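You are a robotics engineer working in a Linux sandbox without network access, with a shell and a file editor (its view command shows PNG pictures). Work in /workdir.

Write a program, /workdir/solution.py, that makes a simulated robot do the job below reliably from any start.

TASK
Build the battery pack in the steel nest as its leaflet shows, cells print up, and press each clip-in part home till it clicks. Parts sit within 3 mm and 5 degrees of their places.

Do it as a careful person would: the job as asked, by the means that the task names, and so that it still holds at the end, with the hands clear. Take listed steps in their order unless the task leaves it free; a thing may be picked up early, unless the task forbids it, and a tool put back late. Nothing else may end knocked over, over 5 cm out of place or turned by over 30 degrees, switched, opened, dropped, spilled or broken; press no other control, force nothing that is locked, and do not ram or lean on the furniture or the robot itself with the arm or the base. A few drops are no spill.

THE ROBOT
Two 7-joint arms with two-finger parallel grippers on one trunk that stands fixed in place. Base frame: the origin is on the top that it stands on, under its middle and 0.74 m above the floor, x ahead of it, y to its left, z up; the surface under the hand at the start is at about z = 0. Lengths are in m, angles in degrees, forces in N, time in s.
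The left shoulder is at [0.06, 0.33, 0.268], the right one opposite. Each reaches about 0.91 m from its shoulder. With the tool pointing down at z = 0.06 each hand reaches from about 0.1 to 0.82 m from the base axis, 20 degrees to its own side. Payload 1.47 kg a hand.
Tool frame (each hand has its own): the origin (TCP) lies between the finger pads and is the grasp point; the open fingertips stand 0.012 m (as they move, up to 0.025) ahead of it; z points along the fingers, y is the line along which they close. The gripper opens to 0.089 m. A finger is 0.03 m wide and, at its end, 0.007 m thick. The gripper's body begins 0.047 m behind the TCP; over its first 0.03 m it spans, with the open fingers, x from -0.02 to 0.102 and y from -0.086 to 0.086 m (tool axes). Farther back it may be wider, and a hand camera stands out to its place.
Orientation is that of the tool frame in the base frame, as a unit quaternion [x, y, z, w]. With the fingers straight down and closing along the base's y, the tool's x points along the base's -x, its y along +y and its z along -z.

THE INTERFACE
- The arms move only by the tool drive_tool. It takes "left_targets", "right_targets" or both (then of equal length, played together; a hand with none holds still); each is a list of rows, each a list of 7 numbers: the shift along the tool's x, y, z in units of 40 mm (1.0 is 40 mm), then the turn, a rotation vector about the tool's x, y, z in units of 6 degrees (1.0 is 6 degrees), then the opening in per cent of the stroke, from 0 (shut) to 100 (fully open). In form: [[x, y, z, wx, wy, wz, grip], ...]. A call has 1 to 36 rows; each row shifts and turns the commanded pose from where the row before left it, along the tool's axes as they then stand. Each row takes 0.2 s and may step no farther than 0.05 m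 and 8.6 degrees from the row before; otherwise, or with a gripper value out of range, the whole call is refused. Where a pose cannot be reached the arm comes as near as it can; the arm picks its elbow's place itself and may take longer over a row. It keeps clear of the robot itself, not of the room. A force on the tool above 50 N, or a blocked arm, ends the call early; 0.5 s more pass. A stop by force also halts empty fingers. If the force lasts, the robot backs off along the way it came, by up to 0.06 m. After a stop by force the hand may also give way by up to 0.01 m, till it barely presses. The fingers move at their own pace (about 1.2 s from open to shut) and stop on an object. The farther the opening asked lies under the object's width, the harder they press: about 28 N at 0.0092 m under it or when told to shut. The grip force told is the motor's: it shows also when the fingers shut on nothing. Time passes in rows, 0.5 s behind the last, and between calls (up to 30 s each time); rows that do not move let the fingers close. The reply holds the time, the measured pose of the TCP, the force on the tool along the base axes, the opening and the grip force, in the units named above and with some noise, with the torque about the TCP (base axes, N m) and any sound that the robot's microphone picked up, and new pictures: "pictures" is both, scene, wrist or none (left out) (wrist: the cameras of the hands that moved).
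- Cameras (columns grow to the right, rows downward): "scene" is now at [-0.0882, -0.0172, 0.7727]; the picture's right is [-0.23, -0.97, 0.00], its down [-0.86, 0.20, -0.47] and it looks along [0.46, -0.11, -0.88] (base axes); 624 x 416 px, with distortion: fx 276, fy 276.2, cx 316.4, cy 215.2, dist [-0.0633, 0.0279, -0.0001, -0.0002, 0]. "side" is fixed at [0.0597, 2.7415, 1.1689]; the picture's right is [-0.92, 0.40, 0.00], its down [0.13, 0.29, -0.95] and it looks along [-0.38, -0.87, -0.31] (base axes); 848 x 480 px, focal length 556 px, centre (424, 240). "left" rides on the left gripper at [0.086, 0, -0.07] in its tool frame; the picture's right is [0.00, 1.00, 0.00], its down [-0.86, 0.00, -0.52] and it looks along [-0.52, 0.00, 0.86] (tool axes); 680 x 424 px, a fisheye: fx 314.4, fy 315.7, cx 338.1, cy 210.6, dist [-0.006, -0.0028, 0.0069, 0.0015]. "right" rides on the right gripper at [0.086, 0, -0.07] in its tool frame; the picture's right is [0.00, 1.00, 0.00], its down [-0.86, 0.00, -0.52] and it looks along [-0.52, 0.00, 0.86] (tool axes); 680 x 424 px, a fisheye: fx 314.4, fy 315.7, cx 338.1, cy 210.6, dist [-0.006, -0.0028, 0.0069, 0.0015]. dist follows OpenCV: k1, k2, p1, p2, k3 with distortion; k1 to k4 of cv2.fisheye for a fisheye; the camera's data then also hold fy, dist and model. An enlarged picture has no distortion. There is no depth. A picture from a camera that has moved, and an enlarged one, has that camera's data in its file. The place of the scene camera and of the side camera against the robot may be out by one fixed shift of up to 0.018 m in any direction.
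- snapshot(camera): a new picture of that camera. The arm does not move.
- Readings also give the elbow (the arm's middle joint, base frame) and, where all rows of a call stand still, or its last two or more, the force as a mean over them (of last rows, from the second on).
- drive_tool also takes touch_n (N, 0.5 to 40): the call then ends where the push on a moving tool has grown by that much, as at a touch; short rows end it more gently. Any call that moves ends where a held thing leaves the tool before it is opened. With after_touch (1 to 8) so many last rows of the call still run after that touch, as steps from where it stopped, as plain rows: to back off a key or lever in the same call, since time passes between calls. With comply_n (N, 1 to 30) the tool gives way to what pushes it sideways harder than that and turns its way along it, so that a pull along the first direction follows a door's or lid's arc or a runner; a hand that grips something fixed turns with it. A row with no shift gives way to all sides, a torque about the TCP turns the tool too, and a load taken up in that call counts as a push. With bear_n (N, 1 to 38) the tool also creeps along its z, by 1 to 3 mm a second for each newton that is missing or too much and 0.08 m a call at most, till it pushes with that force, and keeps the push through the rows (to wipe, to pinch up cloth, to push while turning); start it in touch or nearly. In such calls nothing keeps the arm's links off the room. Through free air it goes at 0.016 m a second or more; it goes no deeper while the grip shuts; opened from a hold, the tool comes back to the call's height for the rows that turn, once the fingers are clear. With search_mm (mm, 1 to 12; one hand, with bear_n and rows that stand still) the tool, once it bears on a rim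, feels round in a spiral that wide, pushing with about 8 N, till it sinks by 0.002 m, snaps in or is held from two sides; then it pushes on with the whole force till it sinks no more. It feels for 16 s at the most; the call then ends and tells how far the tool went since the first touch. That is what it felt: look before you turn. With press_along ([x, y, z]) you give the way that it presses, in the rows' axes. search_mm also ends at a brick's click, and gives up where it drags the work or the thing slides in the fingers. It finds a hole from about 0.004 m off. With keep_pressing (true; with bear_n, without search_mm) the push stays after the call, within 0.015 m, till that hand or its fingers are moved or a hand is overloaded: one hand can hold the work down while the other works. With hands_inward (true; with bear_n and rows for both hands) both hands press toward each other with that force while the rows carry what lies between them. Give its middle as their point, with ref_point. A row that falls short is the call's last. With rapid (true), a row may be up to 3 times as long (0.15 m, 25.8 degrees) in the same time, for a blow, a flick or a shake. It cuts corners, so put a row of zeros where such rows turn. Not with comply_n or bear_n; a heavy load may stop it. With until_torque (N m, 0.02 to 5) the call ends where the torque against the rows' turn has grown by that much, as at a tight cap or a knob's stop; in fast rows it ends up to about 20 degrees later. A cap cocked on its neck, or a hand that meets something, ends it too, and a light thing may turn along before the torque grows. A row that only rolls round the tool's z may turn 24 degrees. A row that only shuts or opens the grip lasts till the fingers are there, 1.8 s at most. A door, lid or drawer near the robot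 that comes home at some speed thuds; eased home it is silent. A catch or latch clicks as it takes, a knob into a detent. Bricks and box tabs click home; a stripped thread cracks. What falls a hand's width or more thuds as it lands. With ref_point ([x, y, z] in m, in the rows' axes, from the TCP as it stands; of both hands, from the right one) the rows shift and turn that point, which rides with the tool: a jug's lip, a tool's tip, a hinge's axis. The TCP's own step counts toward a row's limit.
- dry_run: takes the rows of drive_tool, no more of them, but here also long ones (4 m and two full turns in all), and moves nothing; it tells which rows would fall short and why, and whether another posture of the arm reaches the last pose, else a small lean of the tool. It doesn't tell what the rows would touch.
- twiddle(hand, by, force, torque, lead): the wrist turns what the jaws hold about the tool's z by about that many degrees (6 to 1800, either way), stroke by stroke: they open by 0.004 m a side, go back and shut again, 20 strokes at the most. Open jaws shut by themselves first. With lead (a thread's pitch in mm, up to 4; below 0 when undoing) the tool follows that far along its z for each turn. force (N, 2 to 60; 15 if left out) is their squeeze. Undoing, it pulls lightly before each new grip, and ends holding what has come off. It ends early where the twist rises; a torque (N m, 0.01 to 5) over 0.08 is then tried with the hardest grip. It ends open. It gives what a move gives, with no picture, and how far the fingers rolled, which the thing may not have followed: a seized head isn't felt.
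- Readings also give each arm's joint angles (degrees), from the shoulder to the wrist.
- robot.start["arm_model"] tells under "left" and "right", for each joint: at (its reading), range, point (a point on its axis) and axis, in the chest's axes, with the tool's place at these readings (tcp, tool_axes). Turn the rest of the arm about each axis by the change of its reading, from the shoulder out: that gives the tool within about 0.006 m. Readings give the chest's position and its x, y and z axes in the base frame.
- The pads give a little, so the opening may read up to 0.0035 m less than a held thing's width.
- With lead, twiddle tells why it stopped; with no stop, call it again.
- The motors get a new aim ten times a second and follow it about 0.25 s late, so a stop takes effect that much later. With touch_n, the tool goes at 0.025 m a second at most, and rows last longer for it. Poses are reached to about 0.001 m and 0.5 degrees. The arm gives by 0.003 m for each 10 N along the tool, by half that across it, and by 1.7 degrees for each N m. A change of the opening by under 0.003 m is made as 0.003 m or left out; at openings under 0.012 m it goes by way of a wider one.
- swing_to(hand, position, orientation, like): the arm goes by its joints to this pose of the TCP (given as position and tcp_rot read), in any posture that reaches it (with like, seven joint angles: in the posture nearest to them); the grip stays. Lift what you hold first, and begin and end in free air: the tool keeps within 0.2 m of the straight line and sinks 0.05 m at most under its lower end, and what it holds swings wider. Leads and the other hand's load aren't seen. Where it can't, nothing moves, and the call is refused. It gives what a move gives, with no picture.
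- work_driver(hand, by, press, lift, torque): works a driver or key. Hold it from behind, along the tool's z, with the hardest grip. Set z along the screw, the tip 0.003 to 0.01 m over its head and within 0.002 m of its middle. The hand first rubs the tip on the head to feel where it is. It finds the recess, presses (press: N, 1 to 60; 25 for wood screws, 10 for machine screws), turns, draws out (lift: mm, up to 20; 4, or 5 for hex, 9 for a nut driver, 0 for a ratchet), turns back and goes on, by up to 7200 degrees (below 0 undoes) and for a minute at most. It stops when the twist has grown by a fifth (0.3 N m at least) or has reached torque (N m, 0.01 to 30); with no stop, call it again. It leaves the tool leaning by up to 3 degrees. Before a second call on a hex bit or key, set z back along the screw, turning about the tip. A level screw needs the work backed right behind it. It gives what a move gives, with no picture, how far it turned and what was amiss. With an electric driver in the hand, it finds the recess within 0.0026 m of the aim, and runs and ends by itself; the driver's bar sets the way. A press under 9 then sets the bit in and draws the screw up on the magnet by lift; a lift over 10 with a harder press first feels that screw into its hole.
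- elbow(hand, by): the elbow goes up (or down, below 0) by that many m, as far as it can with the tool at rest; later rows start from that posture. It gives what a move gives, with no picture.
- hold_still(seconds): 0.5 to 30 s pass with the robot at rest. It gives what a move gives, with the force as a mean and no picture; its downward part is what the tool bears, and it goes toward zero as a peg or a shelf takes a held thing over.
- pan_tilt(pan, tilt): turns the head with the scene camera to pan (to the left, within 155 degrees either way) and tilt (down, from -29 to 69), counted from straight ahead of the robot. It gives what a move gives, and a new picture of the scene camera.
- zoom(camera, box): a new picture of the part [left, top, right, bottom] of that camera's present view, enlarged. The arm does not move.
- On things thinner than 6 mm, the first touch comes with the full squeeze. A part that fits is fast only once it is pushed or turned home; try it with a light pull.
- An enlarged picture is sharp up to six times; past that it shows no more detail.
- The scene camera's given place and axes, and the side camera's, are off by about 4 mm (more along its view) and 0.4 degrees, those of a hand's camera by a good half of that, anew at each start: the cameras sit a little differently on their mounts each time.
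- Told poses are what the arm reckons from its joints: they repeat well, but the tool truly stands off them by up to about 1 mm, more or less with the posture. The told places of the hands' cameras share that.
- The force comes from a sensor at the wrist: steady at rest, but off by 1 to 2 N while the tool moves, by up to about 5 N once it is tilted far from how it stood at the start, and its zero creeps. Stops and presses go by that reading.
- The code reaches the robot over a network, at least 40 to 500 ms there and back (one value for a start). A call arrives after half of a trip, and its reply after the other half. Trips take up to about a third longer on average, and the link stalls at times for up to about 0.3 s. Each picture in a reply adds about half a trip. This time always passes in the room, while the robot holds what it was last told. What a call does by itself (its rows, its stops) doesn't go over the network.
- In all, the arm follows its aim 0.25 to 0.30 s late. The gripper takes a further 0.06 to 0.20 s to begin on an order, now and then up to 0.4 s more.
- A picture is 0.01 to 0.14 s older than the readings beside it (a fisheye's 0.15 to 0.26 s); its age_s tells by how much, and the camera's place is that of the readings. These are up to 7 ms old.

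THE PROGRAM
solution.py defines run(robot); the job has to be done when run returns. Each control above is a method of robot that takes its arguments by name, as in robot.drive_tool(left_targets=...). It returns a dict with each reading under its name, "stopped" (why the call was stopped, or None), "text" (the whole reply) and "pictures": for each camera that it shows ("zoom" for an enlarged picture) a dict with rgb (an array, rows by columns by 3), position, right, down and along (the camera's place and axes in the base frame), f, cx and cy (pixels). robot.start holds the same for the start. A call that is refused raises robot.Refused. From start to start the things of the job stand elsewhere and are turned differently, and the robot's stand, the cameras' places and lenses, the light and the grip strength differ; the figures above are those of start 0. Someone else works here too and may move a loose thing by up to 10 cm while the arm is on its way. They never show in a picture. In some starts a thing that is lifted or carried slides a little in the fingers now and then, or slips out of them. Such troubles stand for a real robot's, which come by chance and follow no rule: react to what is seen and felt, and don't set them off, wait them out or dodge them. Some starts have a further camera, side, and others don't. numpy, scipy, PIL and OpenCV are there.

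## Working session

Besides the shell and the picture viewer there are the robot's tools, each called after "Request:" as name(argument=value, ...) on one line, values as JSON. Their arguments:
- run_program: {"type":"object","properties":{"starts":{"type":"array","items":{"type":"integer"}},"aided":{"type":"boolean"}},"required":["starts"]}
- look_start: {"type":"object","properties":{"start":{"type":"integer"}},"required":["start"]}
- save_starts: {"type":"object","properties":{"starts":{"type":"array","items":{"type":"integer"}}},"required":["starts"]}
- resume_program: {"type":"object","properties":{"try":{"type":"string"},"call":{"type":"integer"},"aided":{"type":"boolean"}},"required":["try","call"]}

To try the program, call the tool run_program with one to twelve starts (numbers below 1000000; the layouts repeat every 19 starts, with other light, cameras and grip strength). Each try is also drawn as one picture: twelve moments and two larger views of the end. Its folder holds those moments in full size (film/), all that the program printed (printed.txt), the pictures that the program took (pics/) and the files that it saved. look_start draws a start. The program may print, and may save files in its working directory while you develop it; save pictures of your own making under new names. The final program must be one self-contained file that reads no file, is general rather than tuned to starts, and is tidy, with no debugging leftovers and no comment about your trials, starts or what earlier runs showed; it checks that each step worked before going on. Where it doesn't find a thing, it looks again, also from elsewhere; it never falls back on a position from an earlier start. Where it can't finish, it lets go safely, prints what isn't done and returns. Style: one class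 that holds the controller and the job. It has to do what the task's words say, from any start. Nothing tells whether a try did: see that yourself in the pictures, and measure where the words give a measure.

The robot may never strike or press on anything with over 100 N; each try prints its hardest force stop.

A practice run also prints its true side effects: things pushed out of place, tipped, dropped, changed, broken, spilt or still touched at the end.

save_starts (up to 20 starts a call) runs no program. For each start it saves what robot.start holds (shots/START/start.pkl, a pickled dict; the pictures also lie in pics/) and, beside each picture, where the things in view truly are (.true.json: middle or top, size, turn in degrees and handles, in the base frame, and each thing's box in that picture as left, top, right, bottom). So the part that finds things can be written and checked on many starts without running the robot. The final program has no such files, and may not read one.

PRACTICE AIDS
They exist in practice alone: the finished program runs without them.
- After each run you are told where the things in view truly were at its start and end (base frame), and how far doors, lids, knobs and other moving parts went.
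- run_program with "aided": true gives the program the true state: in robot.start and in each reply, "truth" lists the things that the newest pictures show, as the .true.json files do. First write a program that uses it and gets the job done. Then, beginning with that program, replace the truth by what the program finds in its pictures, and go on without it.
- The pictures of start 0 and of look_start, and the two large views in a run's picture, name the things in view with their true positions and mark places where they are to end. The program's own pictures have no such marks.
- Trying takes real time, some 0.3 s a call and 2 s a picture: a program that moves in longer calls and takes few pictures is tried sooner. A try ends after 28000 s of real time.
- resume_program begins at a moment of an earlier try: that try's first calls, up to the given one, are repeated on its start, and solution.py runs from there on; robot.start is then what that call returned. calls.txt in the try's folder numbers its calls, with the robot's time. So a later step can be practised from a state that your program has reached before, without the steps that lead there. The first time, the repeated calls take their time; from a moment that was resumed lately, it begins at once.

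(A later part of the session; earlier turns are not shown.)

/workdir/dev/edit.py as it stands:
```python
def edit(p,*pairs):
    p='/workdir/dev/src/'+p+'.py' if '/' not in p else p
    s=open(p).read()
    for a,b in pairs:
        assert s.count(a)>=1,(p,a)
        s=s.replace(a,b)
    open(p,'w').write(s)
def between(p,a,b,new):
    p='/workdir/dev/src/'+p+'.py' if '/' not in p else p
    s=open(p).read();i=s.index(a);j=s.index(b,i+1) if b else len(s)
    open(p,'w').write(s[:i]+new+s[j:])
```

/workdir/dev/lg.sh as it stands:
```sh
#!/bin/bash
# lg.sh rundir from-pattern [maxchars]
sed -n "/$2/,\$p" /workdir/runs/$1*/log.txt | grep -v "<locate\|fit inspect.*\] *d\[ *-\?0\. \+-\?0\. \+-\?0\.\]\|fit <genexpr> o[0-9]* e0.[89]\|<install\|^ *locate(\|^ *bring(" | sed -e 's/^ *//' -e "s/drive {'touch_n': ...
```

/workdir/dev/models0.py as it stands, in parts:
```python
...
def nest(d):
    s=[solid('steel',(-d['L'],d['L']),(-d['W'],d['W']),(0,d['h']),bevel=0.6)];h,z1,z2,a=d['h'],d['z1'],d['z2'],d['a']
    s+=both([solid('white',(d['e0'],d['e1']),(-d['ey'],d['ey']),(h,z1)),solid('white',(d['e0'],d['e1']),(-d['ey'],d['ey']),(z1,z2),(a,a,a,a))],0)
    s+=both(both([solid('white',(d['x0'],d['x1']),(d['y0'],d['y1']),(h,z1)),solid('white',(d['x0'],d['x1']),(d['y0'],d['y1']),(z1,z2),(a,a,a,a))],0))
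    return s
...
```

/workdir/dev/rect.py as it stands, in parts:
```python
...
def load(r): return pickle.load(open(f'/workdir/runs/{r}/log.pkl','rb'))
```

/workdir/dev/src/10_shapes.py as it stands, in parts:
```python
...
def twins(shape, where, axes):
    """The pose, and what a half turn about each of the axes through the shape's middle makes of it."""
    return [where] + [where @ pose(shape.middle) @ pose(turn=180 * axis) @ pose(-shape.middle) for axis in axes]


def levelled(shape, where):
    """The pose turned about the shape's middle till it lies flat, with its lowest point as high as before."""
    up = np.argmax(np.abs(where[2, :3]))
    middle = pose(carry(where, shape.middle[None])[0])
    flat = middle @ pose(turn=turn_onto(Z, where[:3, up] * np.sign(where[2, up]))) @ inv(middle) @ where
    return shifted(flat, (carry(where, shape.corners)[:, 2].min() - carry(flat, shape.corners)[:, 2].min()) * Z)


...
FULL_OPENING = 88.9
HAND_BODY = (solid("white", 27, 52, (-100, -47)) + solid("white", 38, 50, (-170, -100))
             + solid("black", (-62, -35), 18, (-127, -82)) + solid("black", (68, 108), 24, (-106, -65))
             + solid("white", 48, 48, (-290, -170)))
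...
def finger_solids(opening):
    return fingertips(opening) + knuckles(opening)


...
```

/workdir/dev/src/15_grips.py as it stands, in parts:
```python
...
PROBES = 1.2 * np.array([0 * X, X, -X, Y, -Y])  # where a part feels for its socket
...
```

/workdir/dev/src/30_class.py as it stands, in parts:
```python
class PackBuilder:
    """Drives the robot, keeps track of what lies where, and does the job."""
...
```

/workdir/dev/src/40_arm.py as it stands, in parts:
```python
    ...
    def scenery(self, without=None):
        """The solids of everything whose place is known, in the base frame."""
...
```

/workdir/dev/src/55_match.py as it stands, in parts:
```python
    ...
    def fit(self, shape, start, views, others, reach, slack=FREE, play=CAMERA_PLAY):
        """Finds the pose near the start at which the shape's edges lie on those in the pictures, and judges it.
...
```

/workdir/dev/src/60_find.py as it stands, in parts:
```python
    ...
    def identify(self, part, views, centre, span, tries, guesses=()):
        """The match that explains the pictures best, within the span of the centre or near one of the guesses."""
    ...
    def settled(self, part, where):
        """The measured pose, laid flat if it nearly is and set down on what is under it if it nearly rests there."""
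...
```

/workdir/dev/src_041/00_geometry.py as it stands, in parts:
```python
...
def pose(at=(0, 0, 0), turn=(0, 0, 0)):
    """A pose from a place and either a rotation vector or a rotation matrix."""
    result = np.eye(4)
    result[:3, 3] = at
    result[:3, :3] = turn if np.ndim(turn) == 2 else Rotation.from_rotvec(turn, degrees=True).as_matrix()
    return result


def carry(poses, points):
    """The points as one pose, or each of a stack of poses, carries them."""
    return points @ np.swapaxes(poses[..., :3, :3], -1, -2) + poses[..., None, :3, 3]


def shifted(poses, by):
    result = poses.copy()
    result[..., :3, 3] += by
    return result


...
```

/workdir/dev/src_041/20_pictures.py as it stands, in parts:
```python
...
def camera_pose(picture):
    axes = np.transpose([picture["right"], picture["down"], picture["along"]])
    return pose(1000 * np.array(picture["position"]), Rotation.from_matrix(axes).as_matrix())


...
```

View /workdir/dev/a.png

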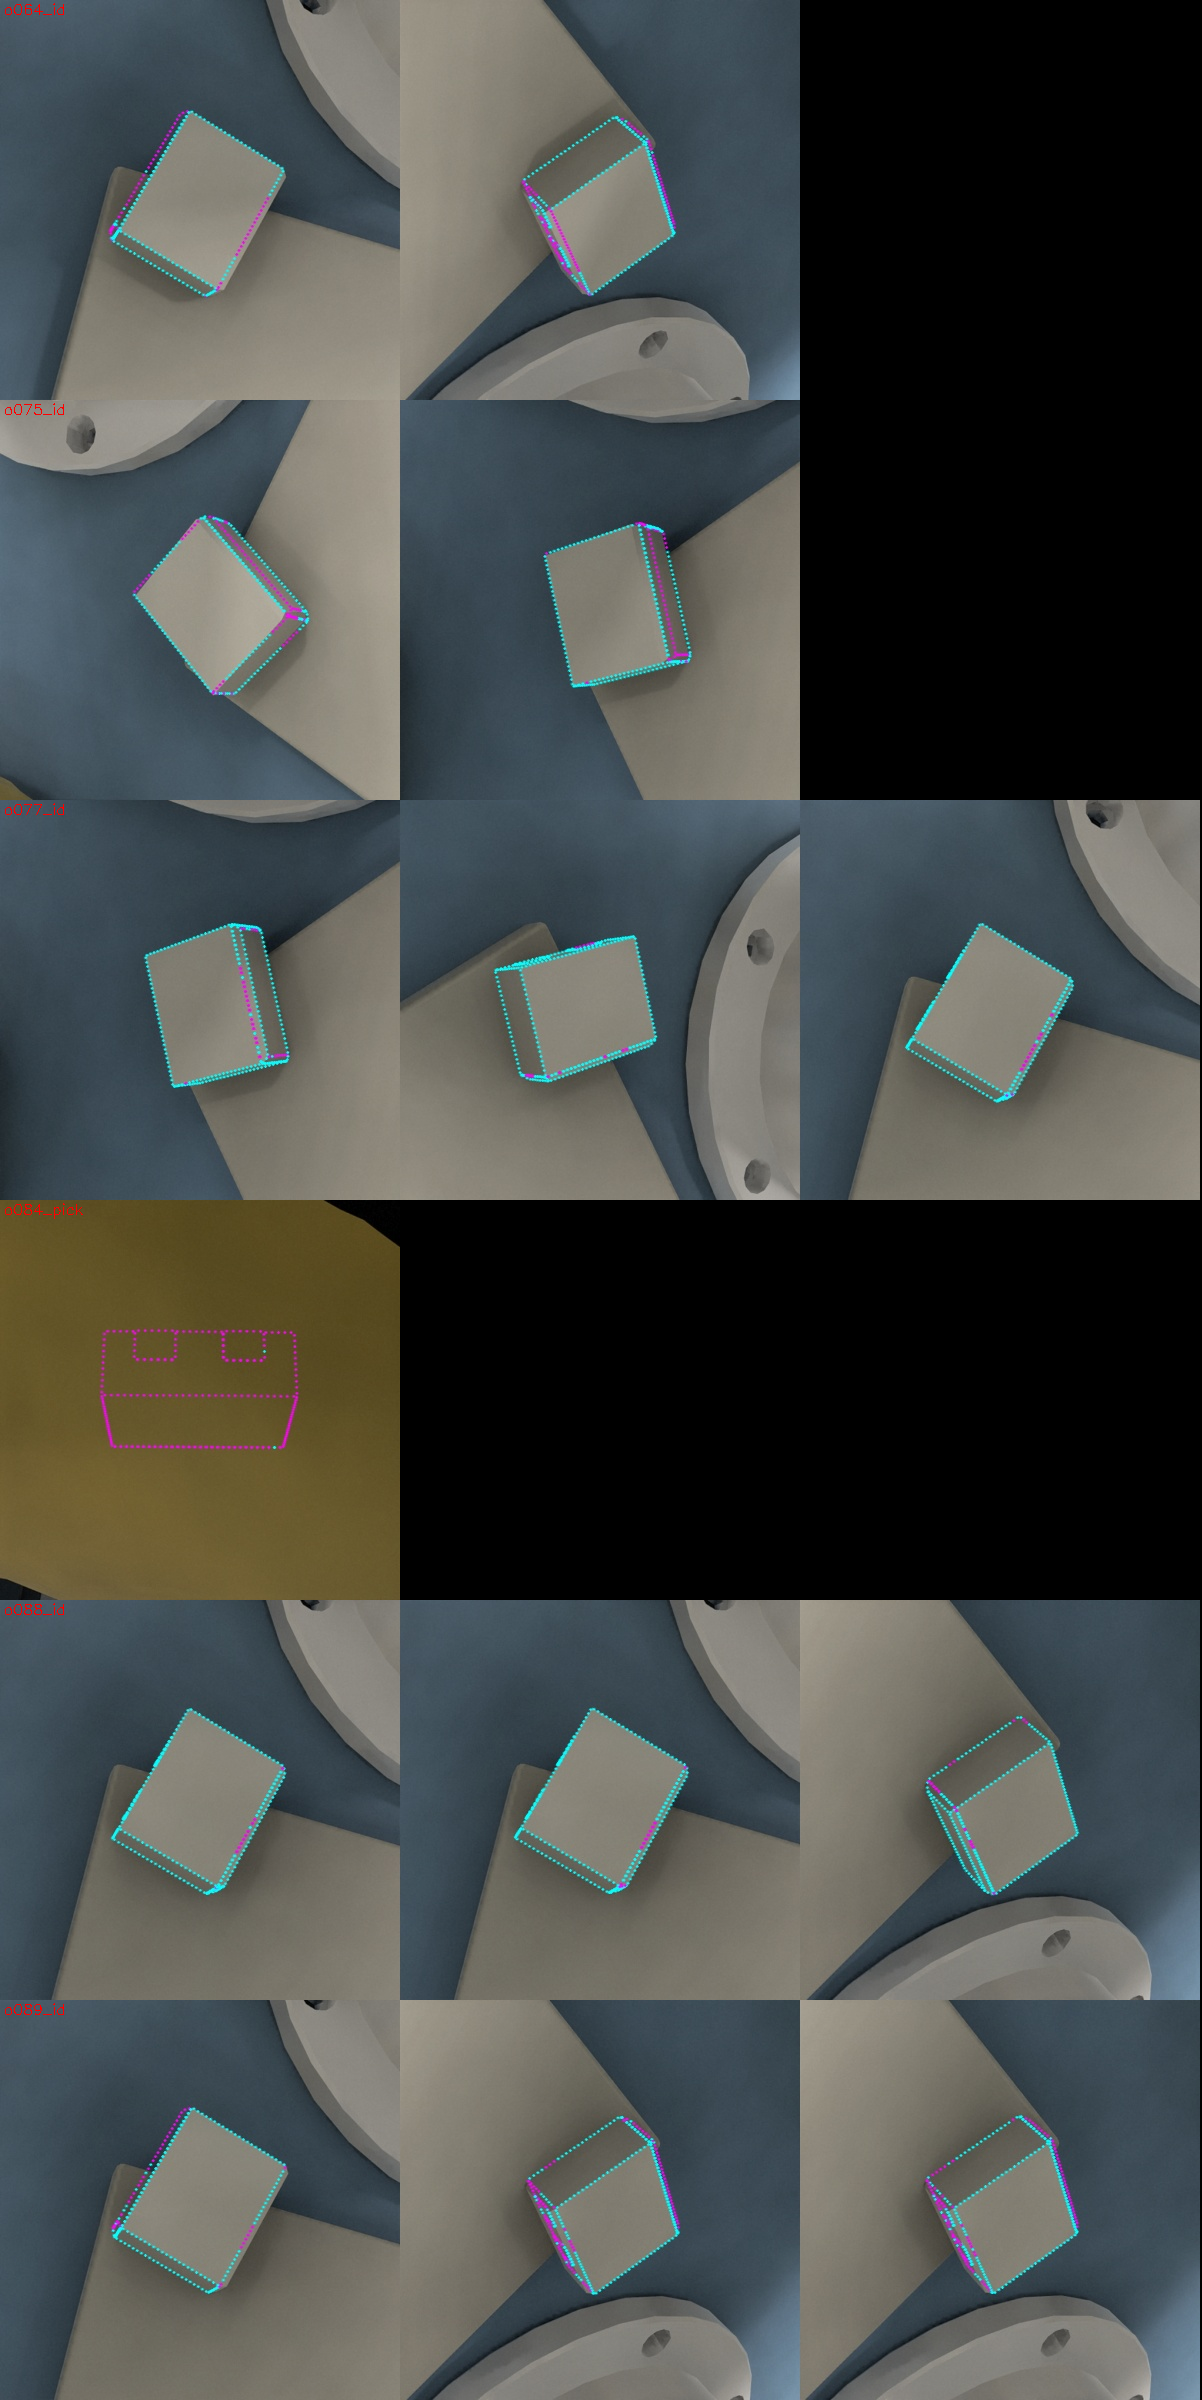

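```bash
cd /workdir/dev; ./lg.sh 042_start100 "DISPLACE (-4.5" 30000 | sed -n '1,/^install(terminal cap/p' | cut -c1-190 | head -40; echo; ./lg.sh 042_start106 "DISPLACE (0, 4" 300000 | sed -n '1,/^install(terminal cap/p' | grep -v "^#.*t2.5\|gap[0-9.]* g0 $\|identify o[0-9]* e0.[0-3]\|survey\|dry:\|ELBOW" | cut -c1-150 | head -75
```

```text
=== DISPLACE (-4.5, 0, 0) with cover
best_plan(chassis) -> right SEAT cost1.7 w53.9 lean0/0 tip[-0.1 0.6 1.8]
pick(chassis) @1014 t2173
fit pick o117 e0.87 c0.93 ev1.59 st1 [-0.5 -0.3 14.8]r[-0.1 -0.3 -0.2] d[-0.3 0.5 -0.2]
#1021 t2.5 p[270.1 -279.6 44.1] F[0.9 -0.9 0.3] gap60.3 g0 
#1023 drive {} p[271.1 -280.2 45.6] F[-2. -1.6 7.4] gap54.0 g17 
#1024 drive {} p[271.2 -279.5 97.9] F[0.7 -1. -0.1] gap38.8 g0 stopped in row 8 (right hand): the held thing left the tool; the commanded pose is now the measured one 
fit <genexpr> o118 e0.37 c0.11 ev0.14 st2 [1.2 0.6 68.2]r[-0.2 -4.2 0.6] d[0.3 -1.8 0.1]
<measure_load -> False [0.1 0.6 22.8]r[-180. -0. -0.]
#1027 drive {} p[274.3 -277.9 83.3] F[1.3 0.2 4.6] gap48.0 g0 stopped in row 4 (right hand): the force on the tool passed its limit at 65 N (the readings are from after the stop); the comman
#1028 t3.0 p[273.2 -278. 83.7] F[0.2 -1.2 2.1] gap47.6 g0 TOUCH 
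feel(right) -> 38.08
=== DISPLACED
inspect(cover) @1030 t2219
fit inspect o119 e0.66 c0.89 ev0.81 st14 [-0.5 3.9 23.7]r[9.7 0.2 -0.]
<inspect -> None [-0.5 3.9 0.9]r[9.7 0.2 -0.] off4.4,5.8
install(terminal cap) @1039 t2233

=== DISPLACE (0, 4, 0) with cover
best_plan(chassis) -> right SEAT cost0.2 w53.9 lean0/0 tip[-1.3 0.6 1.8]
pick(chassis) @788 t1852
fit pick o089 e0.92 c0.97 ev1.52 st1 [1.4 0.2 14.5]r[0.1 -0.1 0.1] d[0.2 -1.4 -0.5]
#797 drive {} p[269.8 -131.4 45.2] F[-2.1 -2. 7.1] gap53.9 g16 
<measure_load -> True [-1.3 -1.1 24.4]r[0.2 179.8 -0.3]
#802 t3.0 p[274.1 -130.1 50.1] F[-0.3 0.1 -1.8] gap53.9 g16 TOUCH 
feel(right) -> 3.94
=== DISPLACED
follow_nest() @804 t1898
fit measure_nest o091 e0.68 c0.66 ev0.74 st8 [-0.9 0.8 -0.]r[0. -0. 0.1] d[0.8 0.9 -0.]
<follow_nest -> None [1.7 -0.5 0.]r[0. 0. -0.1]
inspect(cover) @818 t1926
fit inspect o092 e0.95 c0.96 ev1.58 st8 [-1.9 3.2 29.3]r[5.3 1.8 -0.3]
<inspect -> None [-1.9 3.2 6.5]r[5.3 1.8 -0.3] off4.2,11.3
identify o093 e0.76 c0.78 ev1.13 st11 [-1.9 1.6 29.8]r[5. 1.4 -0.2] mk-0.0
reseat_pack() @834 t1956
follow_nest() @834 t1956
fit measure_nest o094 e0.68 c0.71 ev0.74 st7 [-1.2 0.6 0.3]r[-0. -0. 0.1] d[0.6 1.2 0.3]
<follow_nest -> None [1.7 -0.5 0.]r[0. 0. -0.1]
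inspect(chassis) @846 t1979
fit nest o095 e0.67 c0.81 ev0.78 st2 [-0. 0. -0.]r[0. 0. -0.]
fit inspect o096 e0.82 c0.38 ev0.52 st6 [-1.5 4.2 22.7]r[5.5 2.4 -0.6]
fit nest o097 e0.63 c0.67 ev0.70 st1 [0. 0. -0.]r[0. -0. -0.]
fit inspect o098 e0.70 c0.50 ev0.40 st3 [-1.6 2.4 22.]r[1.5 -0.1 -1.]
<inspect -> None [-1.6 2.4 7.]r[1.5 -0.1 -1.] off4.2,7.8
identify o099 e0.59 c0.37 ev0.24 st3 [-1.1 11.2 57.9]r[0.1 -177.1 20.5] mk-0.0
identify o100 e0.79 c0.28 ev0.41 st11 [-2.1 1.4 59.3]r[-174.6 0.5 2.6] mk-0.0
spot(chassis) -> False [-17.1 7.5 129.8]r[57.2 -61.2 72.7]
identify o101 e0.69 c0.47 ev0.29 st3 [8.2 0.1 63.]r[5.3 -166.5 -9.2] mk-0.0
install(chassis) @882 t2069
identify o102 e0.47 c0.22 ev0.22 st10 [-2.7 2.6 56.7]r[-146.5 0.9 1.9] mk-0.0
identify o103 e0.64 c0.36 ev0.26 st7 [-2.8 11.4 52.1]r[0.3 -175.2 32.4] mk-0.0
spot(chassis) -> False [-26. -1.6 131.7]r[-65.3 75.6 75.9]
identify o105 e0.58 c0.23 ev0.30 st8 [-35. 12.6 106.7]r[170.5 0.6 0.3] mk-0.0
identify o106 e0.48 c0.51 ev0.13 st1 [10.2 -3.1 48.9]r[2. -164.4 -46.2] mk-0.0
spot(chassis) -> False [-20.8 -21.3 145.4]r[72.3 85.7 -68.7]
travel(right) -> False
travel(right) -> False
travel(right) -> False
travel(right) -> False
travel(right) -> False
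travel(right) -> False
travel(right) -> False
travel(right) -> False
travel(right) -> False
travel(right) -> False
travel(right) -> False
travel(right) -> False
travel(right) -> False
travel(right) -> False
travel(right) -> False
spot(chassis) -> False [-176.9 -366.3 57.5]r[69.4 -57.2 78.6]
travel(right) -> False
travel(right) -> False
travel(right) -> False
travel(right) -> False
travel(right) -> False
travel(right) -> False
#1176 swing_to REFUSED it found no way there; nothing moved
travel(right) -> False
travel(right) -> False
park(right) -> True
fit calibrate o113 e0.79 c1.00 ev0.59 st2 [-846.1 -105.8 324.]r[-173.9 -46.6 0.] d[0. 0. -0.]
identify o115 e0.48 c0.02 ev0.20 st16 [-145.2 -383.5 33.4]r[1.5 178.8 6.1] mk-0.0
spot(chassis) -> False [-111.8 -282. 36.1]r[122.8 128.7 22.1]
travel(left) -> False
travel(left) -> False
travel(left) -> False
park(left) -> True
travel(right) -> False
travel(right) -> False
park(right) -> True
travel(left) -> False
#1298 swing_to REFUSED it found no way there; nothing moved
```

```bash
cd /workdir/dev; cat > u4.py <<'E'
import sys,json,glob,pickle,cv2,numpy as np
exec(''.join(open(f).read() for f in sorted(glob.glob('/workdir/dev/src/*.py'))))
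np.set_printoptions(precision=1,suppress=True,linewidth=200)
def rv(T): return f"{T[:3,3]}r{Rotation.from_matrix(T[:3,:3]).as_rotvec(degrees=True)}"
def resumed(run,k):
    d=glob.glob(f'/workdir/runs/{run}*')[0]
    b=PackBuilder(Record(start=pickle.load(open(d+'/start.pkl','rb')))); b.mount0=dict(b.mount); fresh=b.parts
    vars(b).update(pickle.load(open(f'{d}/state{k}.pkl','rb'))[0]); b.dir=d
    for p,q in zip(b.parts,fresh): vars(p).update({k: v for k, v in vars(q).items() if k not in vars(p) or k in ("seat","shape")})
    return b
def view(b,n,hand='right'):
    j=json.load(open(f'{b.dir}/pics/{n:03d}_zoom.json')); rgb=cv2.imread(f'{b.dir}/pics/{n:03d}_zoom.png')[...,::-1].copy()
    tool=camera_pose(j)@inv(b.mount0[hand])
    return Record(hand=hand,tool=tool,camera=tool@b.mount[hand],rgb=rgb,cache={},f=j['f'],centre=np.array([j['cx'],j['cy']])-.5,screens=finger_solids(FULL_OPENING)+HAND_BODY[:1])
def zooms(b,lo,hi): return [n for n in sorted(int(f.split('/')[-1].split('_')[0]) for f in glob.glob(b.dir+'/pics/*_zoom.png')) if lo<=n<=hi]
if __name__=='__main__':
    b=resumed('042_start101',5); part=b.parts[5]
    print(zooms(b,507,530),zooms(b,676,705))
    good=b.nest@pose((250.7,-76.9,6.2),(119.7,-16.1,118.2))
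    zs=zooms(b,507,530)[:4]
    for ns in (zs[:2],zs[:3],zs[1:4]):
        V=[view(b,n) for n in ns]; others=b.scenery(without=part)
        for name,st in (('good',good),('settled',b.settled(part,good))):
            for reach in (3.1,2,1):
                m=b.fit(part.shape,st,V,others,reach,(4,4,4,15,15,15)); print(ns,name,reach,'e%.2f ev%.2f'%(m.edges,m.evidence),rv(inv(b.nest)@m.pose))
        m=b.identify(part,V,carry(good,part.shape.middle[None])[0],14,8,[]); print('identify e%.2f ev%.2f'%(m.edges,m.evidence),rv(inv(b.nest)@m.pose))
E
python u4.py
```

```text
[513, 521] [676, 680, 684, 689, 694, 698, 702]
[513, 521] good 3.1 e0.00 ev0.00 [250.7 -76.9   6.2]r[119.7 -16.1 118.2]
[513, 521] good 2 e0.00 ev0.00 [250.7 -76.9   6.2]r[119.7 -16.1 118.2]
[513, 521] good 1 e0.00 ev0.00 [250.7 -76.9   6.2]r[119.7 -16.1 118.2]
[513, 521] settled 3.1 e0.00 ev0.00 [250.7 -76.9   5.2]r[119.  -16.2 119. ]
[513, 521] settled 2 e0.00 ev0.00 [250.7 -76.9   5.2]r[119.  -16.2 119. ]
[513, 521] settled 1 e0.00 ev0.00 [250.7 -76.9   5.2]r[119.  -16.2 119. ]
identify e0.00 ev0.00 [236.1 -59.2  15.8]r[80. 49. 49.]
[513, 521] good 3.1 e0.00 ev0.00 [250.7 -76.9   6.2]r[119.7 -16.1 118.2]
[513, 521] good 2 e0.00 ev0.00 [250.7 -76.9   6.2]r[119.7 -16.1 118.2]
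[513, 521] good 1 e0.00 ev0.00 [250.7 -76.9   6.2]r[119.7 -16.1 118.2]
[513, 521] settled 3.1 e0.00 ev0.00 [250.7 -76.9   5.2]r[119.  -16.2 119. ]
[513, 521] settled 2 e0.00 ev0.00 [250.7 -76.9   5.2]r[119.  -16.2 119. ]
[513, 521] settled 1 e0.00 ev0.00 [250.7 -76.9   5.2]r[119.  -16.2 119. ]
identify e0.00 ev0.00 [236.1 -59.2  15.8]r[80. 49. 49.]
[521] good 3.1 e0.00 ev0.00 [250.7 -76.9   6.2]r[119.7 -16.1 118.2]
[521] good 2 e0.00 ev0.00 [250.7 -76.9   6.2]r[119.7 -16.1 118.2]
[521] good 1 e0.00 ev0.00 [250.7 -76.9   6.2]r[119.7 -16.1 118.2]
[521] settled 3.1 e0.00 ev0.00 [250.7 -76.9   5.2]r[119.  -16.2 119. ]
[521] settled 2 e0.00 ev0.00 [250.7 -76.9   5.2]r[119.  -16.2 119. ]
[521] settled 1 e0.00 ev0.00 [250.7 -76.9   5.2]r[119.  -16.2 119. ]
identify e0.00 ev0.00 [236.1 -59.3   9.7]r[ 11.9  90.7 -30.5]
```

```bash
cd /workdir/runs/042_start101; sed -n 505,535p calls.txt | awk '{printf "%s:%s ",$1,$4}'; echo; ls pics | grep zoom.png | tr '\n' ' ' | cut -c1-1500; cat /workdir/dev/pm.py | head -12
```

```text
505:drive_tool 506:hold_still 507:zoom 508:dry_run 509:drive_tool 510:hold_still 511:zoom 512:dry_run 513:drive_tool 514:hold_still 515:zoom 516:dry_run 517:drive_tool 518:hold_still 519:zoom 520:dry_run 521:drive_tool 522:hold_still 523:zoom 524:dry_run 525:drive_tool 526:hold_still 527:zoom 528:dry_run 529:drive_tool 530:hold_still 531:zoom 532:dry_run 533:drive_tool 534:hold_still 535:zoom 
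005_zoom.png 010_zoom.png 015_zoom.png 020_zoom.png 026_zoom.png 031_zoom.png 036_zoom.png 040_zoom.png 045_zoom.png 050_zoom.png 055_zoom.png 060_zoom.png 067_zoom.png 073_zoom.png 078_zoom.png 084_zoom.png 089_zoom.png 094_zoom.png 099_zoom.png 1002_zoom.png 1006_zoom.png 1010_zoom.png 1014_zoom.png 1018_zoom.png 1022_zoom.png 1027_zoom.png 1031_zoom.png 1037_zoom.png 1042_zoom.png 1046_zoom.png 104_zoom.png 1050_zoom.png 1054_zoom.png 1058_zoom.png 1062_zoom.png 1066_zoom.png 1070_zoom.png 1074_zoom.png 1078_zoom.png 1082_zoom.png 1087_zoom.png 1091_zoom.png 1095_zoom.png 1099_zoom.png 109_zoom.png 1103_zoom.png 1107_zoom.png 1111_zoom.png 1116_zoom.png 1120_zoom.png 1124_zoom.png 1128_zoom.png 1132_zoom.png 1136_zoom.png 1140_zoom.png 1144_zoom.png 1148_zoom.png 1153_zoom.png 1157_zoom.png 1161_zoom.png 1166_zoom.png 1170_zoom.png 1174_zoom.png 1178_zoom.png 1182_zoom.png 1186_zoom.png 118_zoom.png 1190_zoom.png 1194_zoom.png 1200_zoom.png 1204_zoom.png 1208_zoom.png 1212_zoom.png 1216_zoom.png 1220_zoom.png 1224_zoom.png 1229_zoom.png 1233_zoom.png 1238_zoom.png 1243_zoom.png 1248_zoom.png 124_zoom.png 1253_zoom.png 1257_zoom.png 1261_zoom.png 1265_zoom.png 1269_zoom.png 126_zoom.png 1273_zoom.png 1277_zoom.png 1281_zoom.png 1286_zoom.png 1290_zoom.png 1294_zoom.png 1298_zoom.png 1303_zoom.png 1307_zoom.png 1311_zoom.png 1317_zoom.png 1322_zoom.png 1326_zoom.png 1330_zoom.png 1335_zoom.png 1346_zoom.png 1350_zoom.png 1359_zoom.png 1368_zoom.png 1372_zoom.png 1376_zoom.pn
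"""pm.py RUN from to : montage of the program's pictures"""
import sys,glob,cv2,numpy as np
d=glob.glob(f'/workdir/runs/{sys.argv[1]}*')[0]
fs=sorted((int(f.split('/')[-1].split('_')[0]),f) for f in glob.glob(d+'/pics/*_zoom.png'))
fs=[(n,f) for n,f in fs if int(sys.argv[2])<=n<=int(sys.argv[3])]
W=int(sys.argv[4]) if len(sys.argv)>4 else 250
ims=[]
for n,f in fs:
    im=cv2.imread(f); s=W/max(im.shape[:2]); im=cv2.resize(im,None,fx=s,fy=s,interpolation=cv2.INTER_AREA)
    t=np.zeros((W,W,3),np.uint8); t[:im.shape[0],:im.shape[1]]=im[:W,:W]; cv2.putText(t,str(n),(4,18),0,0.6,(0,255,255),2); ims.append(t)
c=1500//W
ims+=[np.zeros((W,W,3),np.uint8)]*(-len(ims)%c)
```

```bash
cd /workdir/dev; python - <<'E'
from edit import *
between('/workdir/dev/u4.py','def zooms','if __name__','''def zooms(b,lo,hi):
    calls=[int(l.split()[0]) for l in open(b.dir+'/calls.txt') if l.split()[-1]=='zoom']
    pics=sorted(int(f.split('/')[-1].split('_')[0]) for f in glob.glob(b.dir+'/pics/*_zoom.png'))
    assert len(calls)==len(pics),(len(calls),len(pics))
    return [p for c,p in zip(calls,pics) if lo<=c<=hi]
''')
edit('/workdir/dev/u4.py',('zs=zooms(b,507,530)[:4]','zs=zooms(b,508,530)[:4]'))
E
python u4.py
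```

```text
[556, 560, 564, 568, 573, 577] [733, 738, 742, 746, 750, 754, 759]
[560, 564] good 3.1 e0.73 ev0.64 [250.4 -75.8   6.2]r[119.3 -15.9 118.3]
[560, 564] good 2 e0.73 ev0.64 [250.4 -75.8   6.2]r[119.5 -16.  118.1]
[560, 564] good 1 e0.73 ev0.64 [250.4 -75.8   6.1]r[119.5 -15.9 118.2]
[560, 564] settled 3.1 e0.73 ev0.64 [250.4 -75.8   6.2]r[119.3 -15.9 118.3]
[560, 564] settled 2 e0.73 ev0.64 [250.4 -75.8   6.2]r[119.3 -16.  118.3]
[560, 564] settled 1 e0.73 ev0.64 [250.4 -75.8   6.2]r[119.3 -16.  118.3]
identify e0.73 ev0.64 [250.4 -75.8   6.2]r[119.5 -16.  118.1]
[560, 564, 568] good 3.1 e0.45 ev0.24 [249.6 -75.5   5.6]r[114.4 -14.1 125.5]
[560, 564, 568] good 2 e0.45 ev0.24 [249.6 -75.5   5.6]r[114.5 -14.1 125.4]
[560, 564, 568] good 1 e0.73 ev0.66 [250.1 -75.7   6.4]r[119.2 -16.1 118.4]
[560, 564, 568] settled 3.1 e0.45 ev0.24 [249.6 -75.5   5.6]r[114.4 -14.1 125.5]
[560, 564, 568] settled 2 e0.45 ev0.24 [249.6 -75.5   5.6]r[114.4 -14.1 125.5]
[560, 564, 568] settled 1 e0.73 ev0.66 [250.1 -75.7   6.4]r[119.2 -16.1 118.4]
identify e0.64 ev0.56 [273.2 -81.8   6.6]r[-12.3 -89.3 -12.2]
[564, 568, 573] good 3.1 e0.49 ev0.30 [249.6 -75.3   5.7]r[113.  -14.9 125.8]
[564, 568, 573] good 2 e0.49 ev0.30 [249.6 -75.3   5.7]r[113.  -14.9 125.7]
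[564, 568, 573] good 1 e0.76 ev0.71 [250.  -75.8   6.6]r[119.2 -16.1 118.4]
[564, 568, 573] settled 3.1 e0.49 ev0.30 [249.7 -75.4   5.6]r[112.9 -14.9 125.7]
[564, 568, 573] settled 2 e0.49 ev0.30 [249.6 -75.3   5.7]r[113.  -14.9 125.7]
[564, 568, 573] settled 1 e0.76 ev0.71 [250.  -75.8   6.6]r[119.2 -16.1 118.4]
identify e0.49 ev0.30 [249.6 -75.2   5.8]r[113.1 -15.  125.7]
```

```bash
cd /workdir/dev; cat > u5.py <<'E'
from u4 import *
import time
b=resumed('042_start101',5); part=b.parts[5]; shape=part.shape
good=b.nest@pose((250.7,-76.9,6.2),(119.7,-16.1,118.2)); others=b.scenery(without=part)
for ns in ([556,560],[556,560,564],[560,564,568],[564,568,573],[733,738],[738,742,746],[746,750,754],[750,754,759]):
    V=[view(b,n) for n in ns]
    g=b.fit(shape,good,V,others,1,(4,4,4,15,15,15))
    m=b.identify(part,V,carry(good,shape.middle[None])[0],14,8,[]); print(ns,'good e%.2f ev%.2f'%(g.edges,g.evidence),'identify e%.2f ev%.2f'%(m.edges,m.evidence),rv(inv(b.nest)@m.pose))
    for name,f in (('level',lambda p:levelled(shape,p)),('settle',lambda p:b.settled(part,levelled(shape,p)))):
      for reach in (1,1.5):
        t=time.time()
        ms=[b.fit(shape,shifted(f(tw),o),V,others,reach,(4,4,4,15,15,15)) for tw in twins(shape,m.pose,(X,Y,Z)) for o in PROBES]
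        k=int(np.argmax([x.evidence for x in ms])); print('   ',name,reach,k,'e%.2f ev%.2f'%(ms[k].edges,ms[k].evidence),rv(inv(b.nest)@ms[k].pose),'centre only %.2f'%max(x.evidence for x in ms[::5]),'%.1fs'%(time.time()-t))
E
python u5.py
```

```text
[556, 560] good e0.76 ev0.37 identify e0.61 ev0.23 [250.8 -75.8  11.5]r[-113.7   46.  -119.3]
    level 1 1 e0.76 ev0.37 [250.8 -75.6   6.6]r[120.3 -16.2 117.6] centre only 0.37 0.3s
    level 1.5 1 e0.76 ev0.38 [250.8 -75.6   6.6]r[120.3 -16.2 117.6] centre only 0.37 0.4s
    settle 1 2 e0.76 ev0.38 [250.8 -75.7   6.6]r[120.2 -16.2 117.6] centre only 0.37 0.4s
    settle 1.5 2 e0.76 ev0.38 [250.8 -75.7   6.6]r[120.2 -16.2 117.6] centre only 0.37 0.5s
[556, 560, 564] good e0.73 ev0.43 identify e0.73 ev0.43 [250.4 -75.8   6.2]r[119.5 -16.  118.1]
    level 1 4 e0.73 ev0.43 [250.4 -75.8   6.2]r[119.5 -16.  118.1] centre only 0.43 0.6s
    level 1.5 4 e0.73 ev0.43 [250.4 -75.8   6.1]r[119.5 -16.  118.2] centre only 0.38 0.8s
    settle 1 0 e0.73 ev0.43 [250.4 -75.8   6.2]r[119.3 -16.  118.3] centre only 0.43 0.6s
    settle 1.5 0 e0.73 ev0.43 [250.4 -75.8   6.2]r[119.5 -16.  118.1] centre only 0.43 0.7s
[560, 564, 568] good e0.73 ev0.66 identify e0.64 ev0.56 [273.2 -81.8   6.6]r[-12.3 -89.3 -12.2]
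    level 1 6 e0.73 ev0.66 [250.1 -75.6   6.4]r[119.2 -16.1 118.4] centre only 0.66 0.7s
    level 1.5 3 e0.64 ev0.56 [273.3 -81.9   6.6]r[-12.3 -89.3 -12.1] centre only 0.56 1.0s
    settle 1 6 e0.73 ev0.66 [250.1 -75.6   6.4]r[119.2 -16.1 118.4] centre only 0.66 0.9s
    settle 1.5 1 e0.64 ev0.56 [273.3 -81.9   6.5]r[-12.3 -89.3 -12.1] centre only 0.56 1.1s
[564, 568, 573] good e0.76 ev0.71 identify e0.49 ev0.30 [249.6 -75.2   5.8]r[113.1 -15.  125.7]
    level 1 4 e0.76 ev0.71 [250.  -75.7   6.6]r[119.2 -16.1 118.4] centre only 0.51 0.8s
    level 1.5 8 e0.59 ev0.51 [273.1 -81.7   7.2]r[-12.3 -89.2 -12.2] centre only 0.51 0.9s
    settle 1 4 e0.76 ev0.71 [250.  -75.7   6.6]r[119.2 -16.1 118.4] centre only 0.51 0.8s
    settle 1.5 5 e0.59 ev0.51 [273.1 -81.7   7.2]r[-12.3 -89.2 -12.2] centre only 0.51 1.0s
[733, 738] good e0.74 ev0.30 identify e0.74 ev0.30 [250.8 -76.    6.8]r[119.5 -15.9 118.4]
    level 1 3 e0.71 ev0.30 [250.9 -76.2   6. ]r[116.8 -15.1 121.3] centre only 0.29 0.4s
    level 1.5 3 e0.74 ev0.30 [250.7 -76.1   6.4]r[118.7 -15.7 119.3] centre only 0.30 0.5s
    settle 1 2 e0.74 ev0.30 [250.8 -76.1   6.4]r[118.6 -15.7 119.3] centre only 0.29 0.4s
    settle 1.5 2 e0.74 ev0.30 [250.8 -76.1   6.4]r[118.7 -15.7 119.3] centre only 0.30 0.5s
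[738, 742, 746] good e0.77 ev0.75 identify e0.77 ev0.75 [250.9 -75.9   6.5]r[119.8 -16.1 117.9]
    level 1 2 e0.77 ev0.75 [250.9 -75.9   6.4]r[119.8 -16.  118. ] centre only 0.75 0.8s
    level 1.5 0 e0.77 ev0.75 [250.9 -75.9   6.4]r[119.8 -16.  118. ] centre only 0.75 0.9s
    settle 1 4 e0.77 ev0.75 [250.9 -75.9   6.4]r[119.8 -16.  118. ] centre only 0.75 0.9s
    settle 1.5 0 e0.77 ev0.75 [250.9 -75.9   6.4]r[119.8 -16.  118. ] centre only 0.75 1.0s
[746, 750, 754] good e0.74 ev0.66 identify e0.74 ev0.66 [250.2 -75.7   6.1]r[119.2 -15.9 118.3]
    level 1 2 e0.74 ev0.66 [250.2 -75.8   6.1]r[119.2 -15.9 118.3] centre only 0.66 0.8s
    level 1.5 1 e0.74 ev0.66 [250.2 -75.7   6.1]r[119.2 -15.9 118.3] centre only 0.66 1.0s
    settle 1 1 e0.74 ev0.66 [250.2 -75.7   6.1]r[119.2 -15.9 118.3] centre only 0.66 0.9s
    settle 1.5 0 e0.74 ev0.66 [250.2 -75.7   6.1]r[119.2 -15.9 118.3] centre only 0.66 1.0s
[750, 754, 759] good e0.71 ev0.58 identify e0.59 ev0.46 [273.  -82.3   5.9]r[-12.6 -89.  -12.1]
    level 1 7 e0.71 ev0.58 [249.7 -75.8   6. ]r[119.  -16.  118.3] centre only 0.58 0.8s
    level 1.5 2 e0.55 ev0.40 [272.9 -81.6   6.4]r[-12.7 -88.3 -12.7] centre only 0.39 0.9s
    settle 1 6 e0.71 ev0.58 [249.7 -75.8   5.9]r[119.  -16.  118.3] centre only 0.58 0.8s
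    settle 1.5 2 e0.56 ev0.43 [272.9 -81.7   6.4]r[-12.6 -88.4 -12.5] centre only 0.38 1.0s
```

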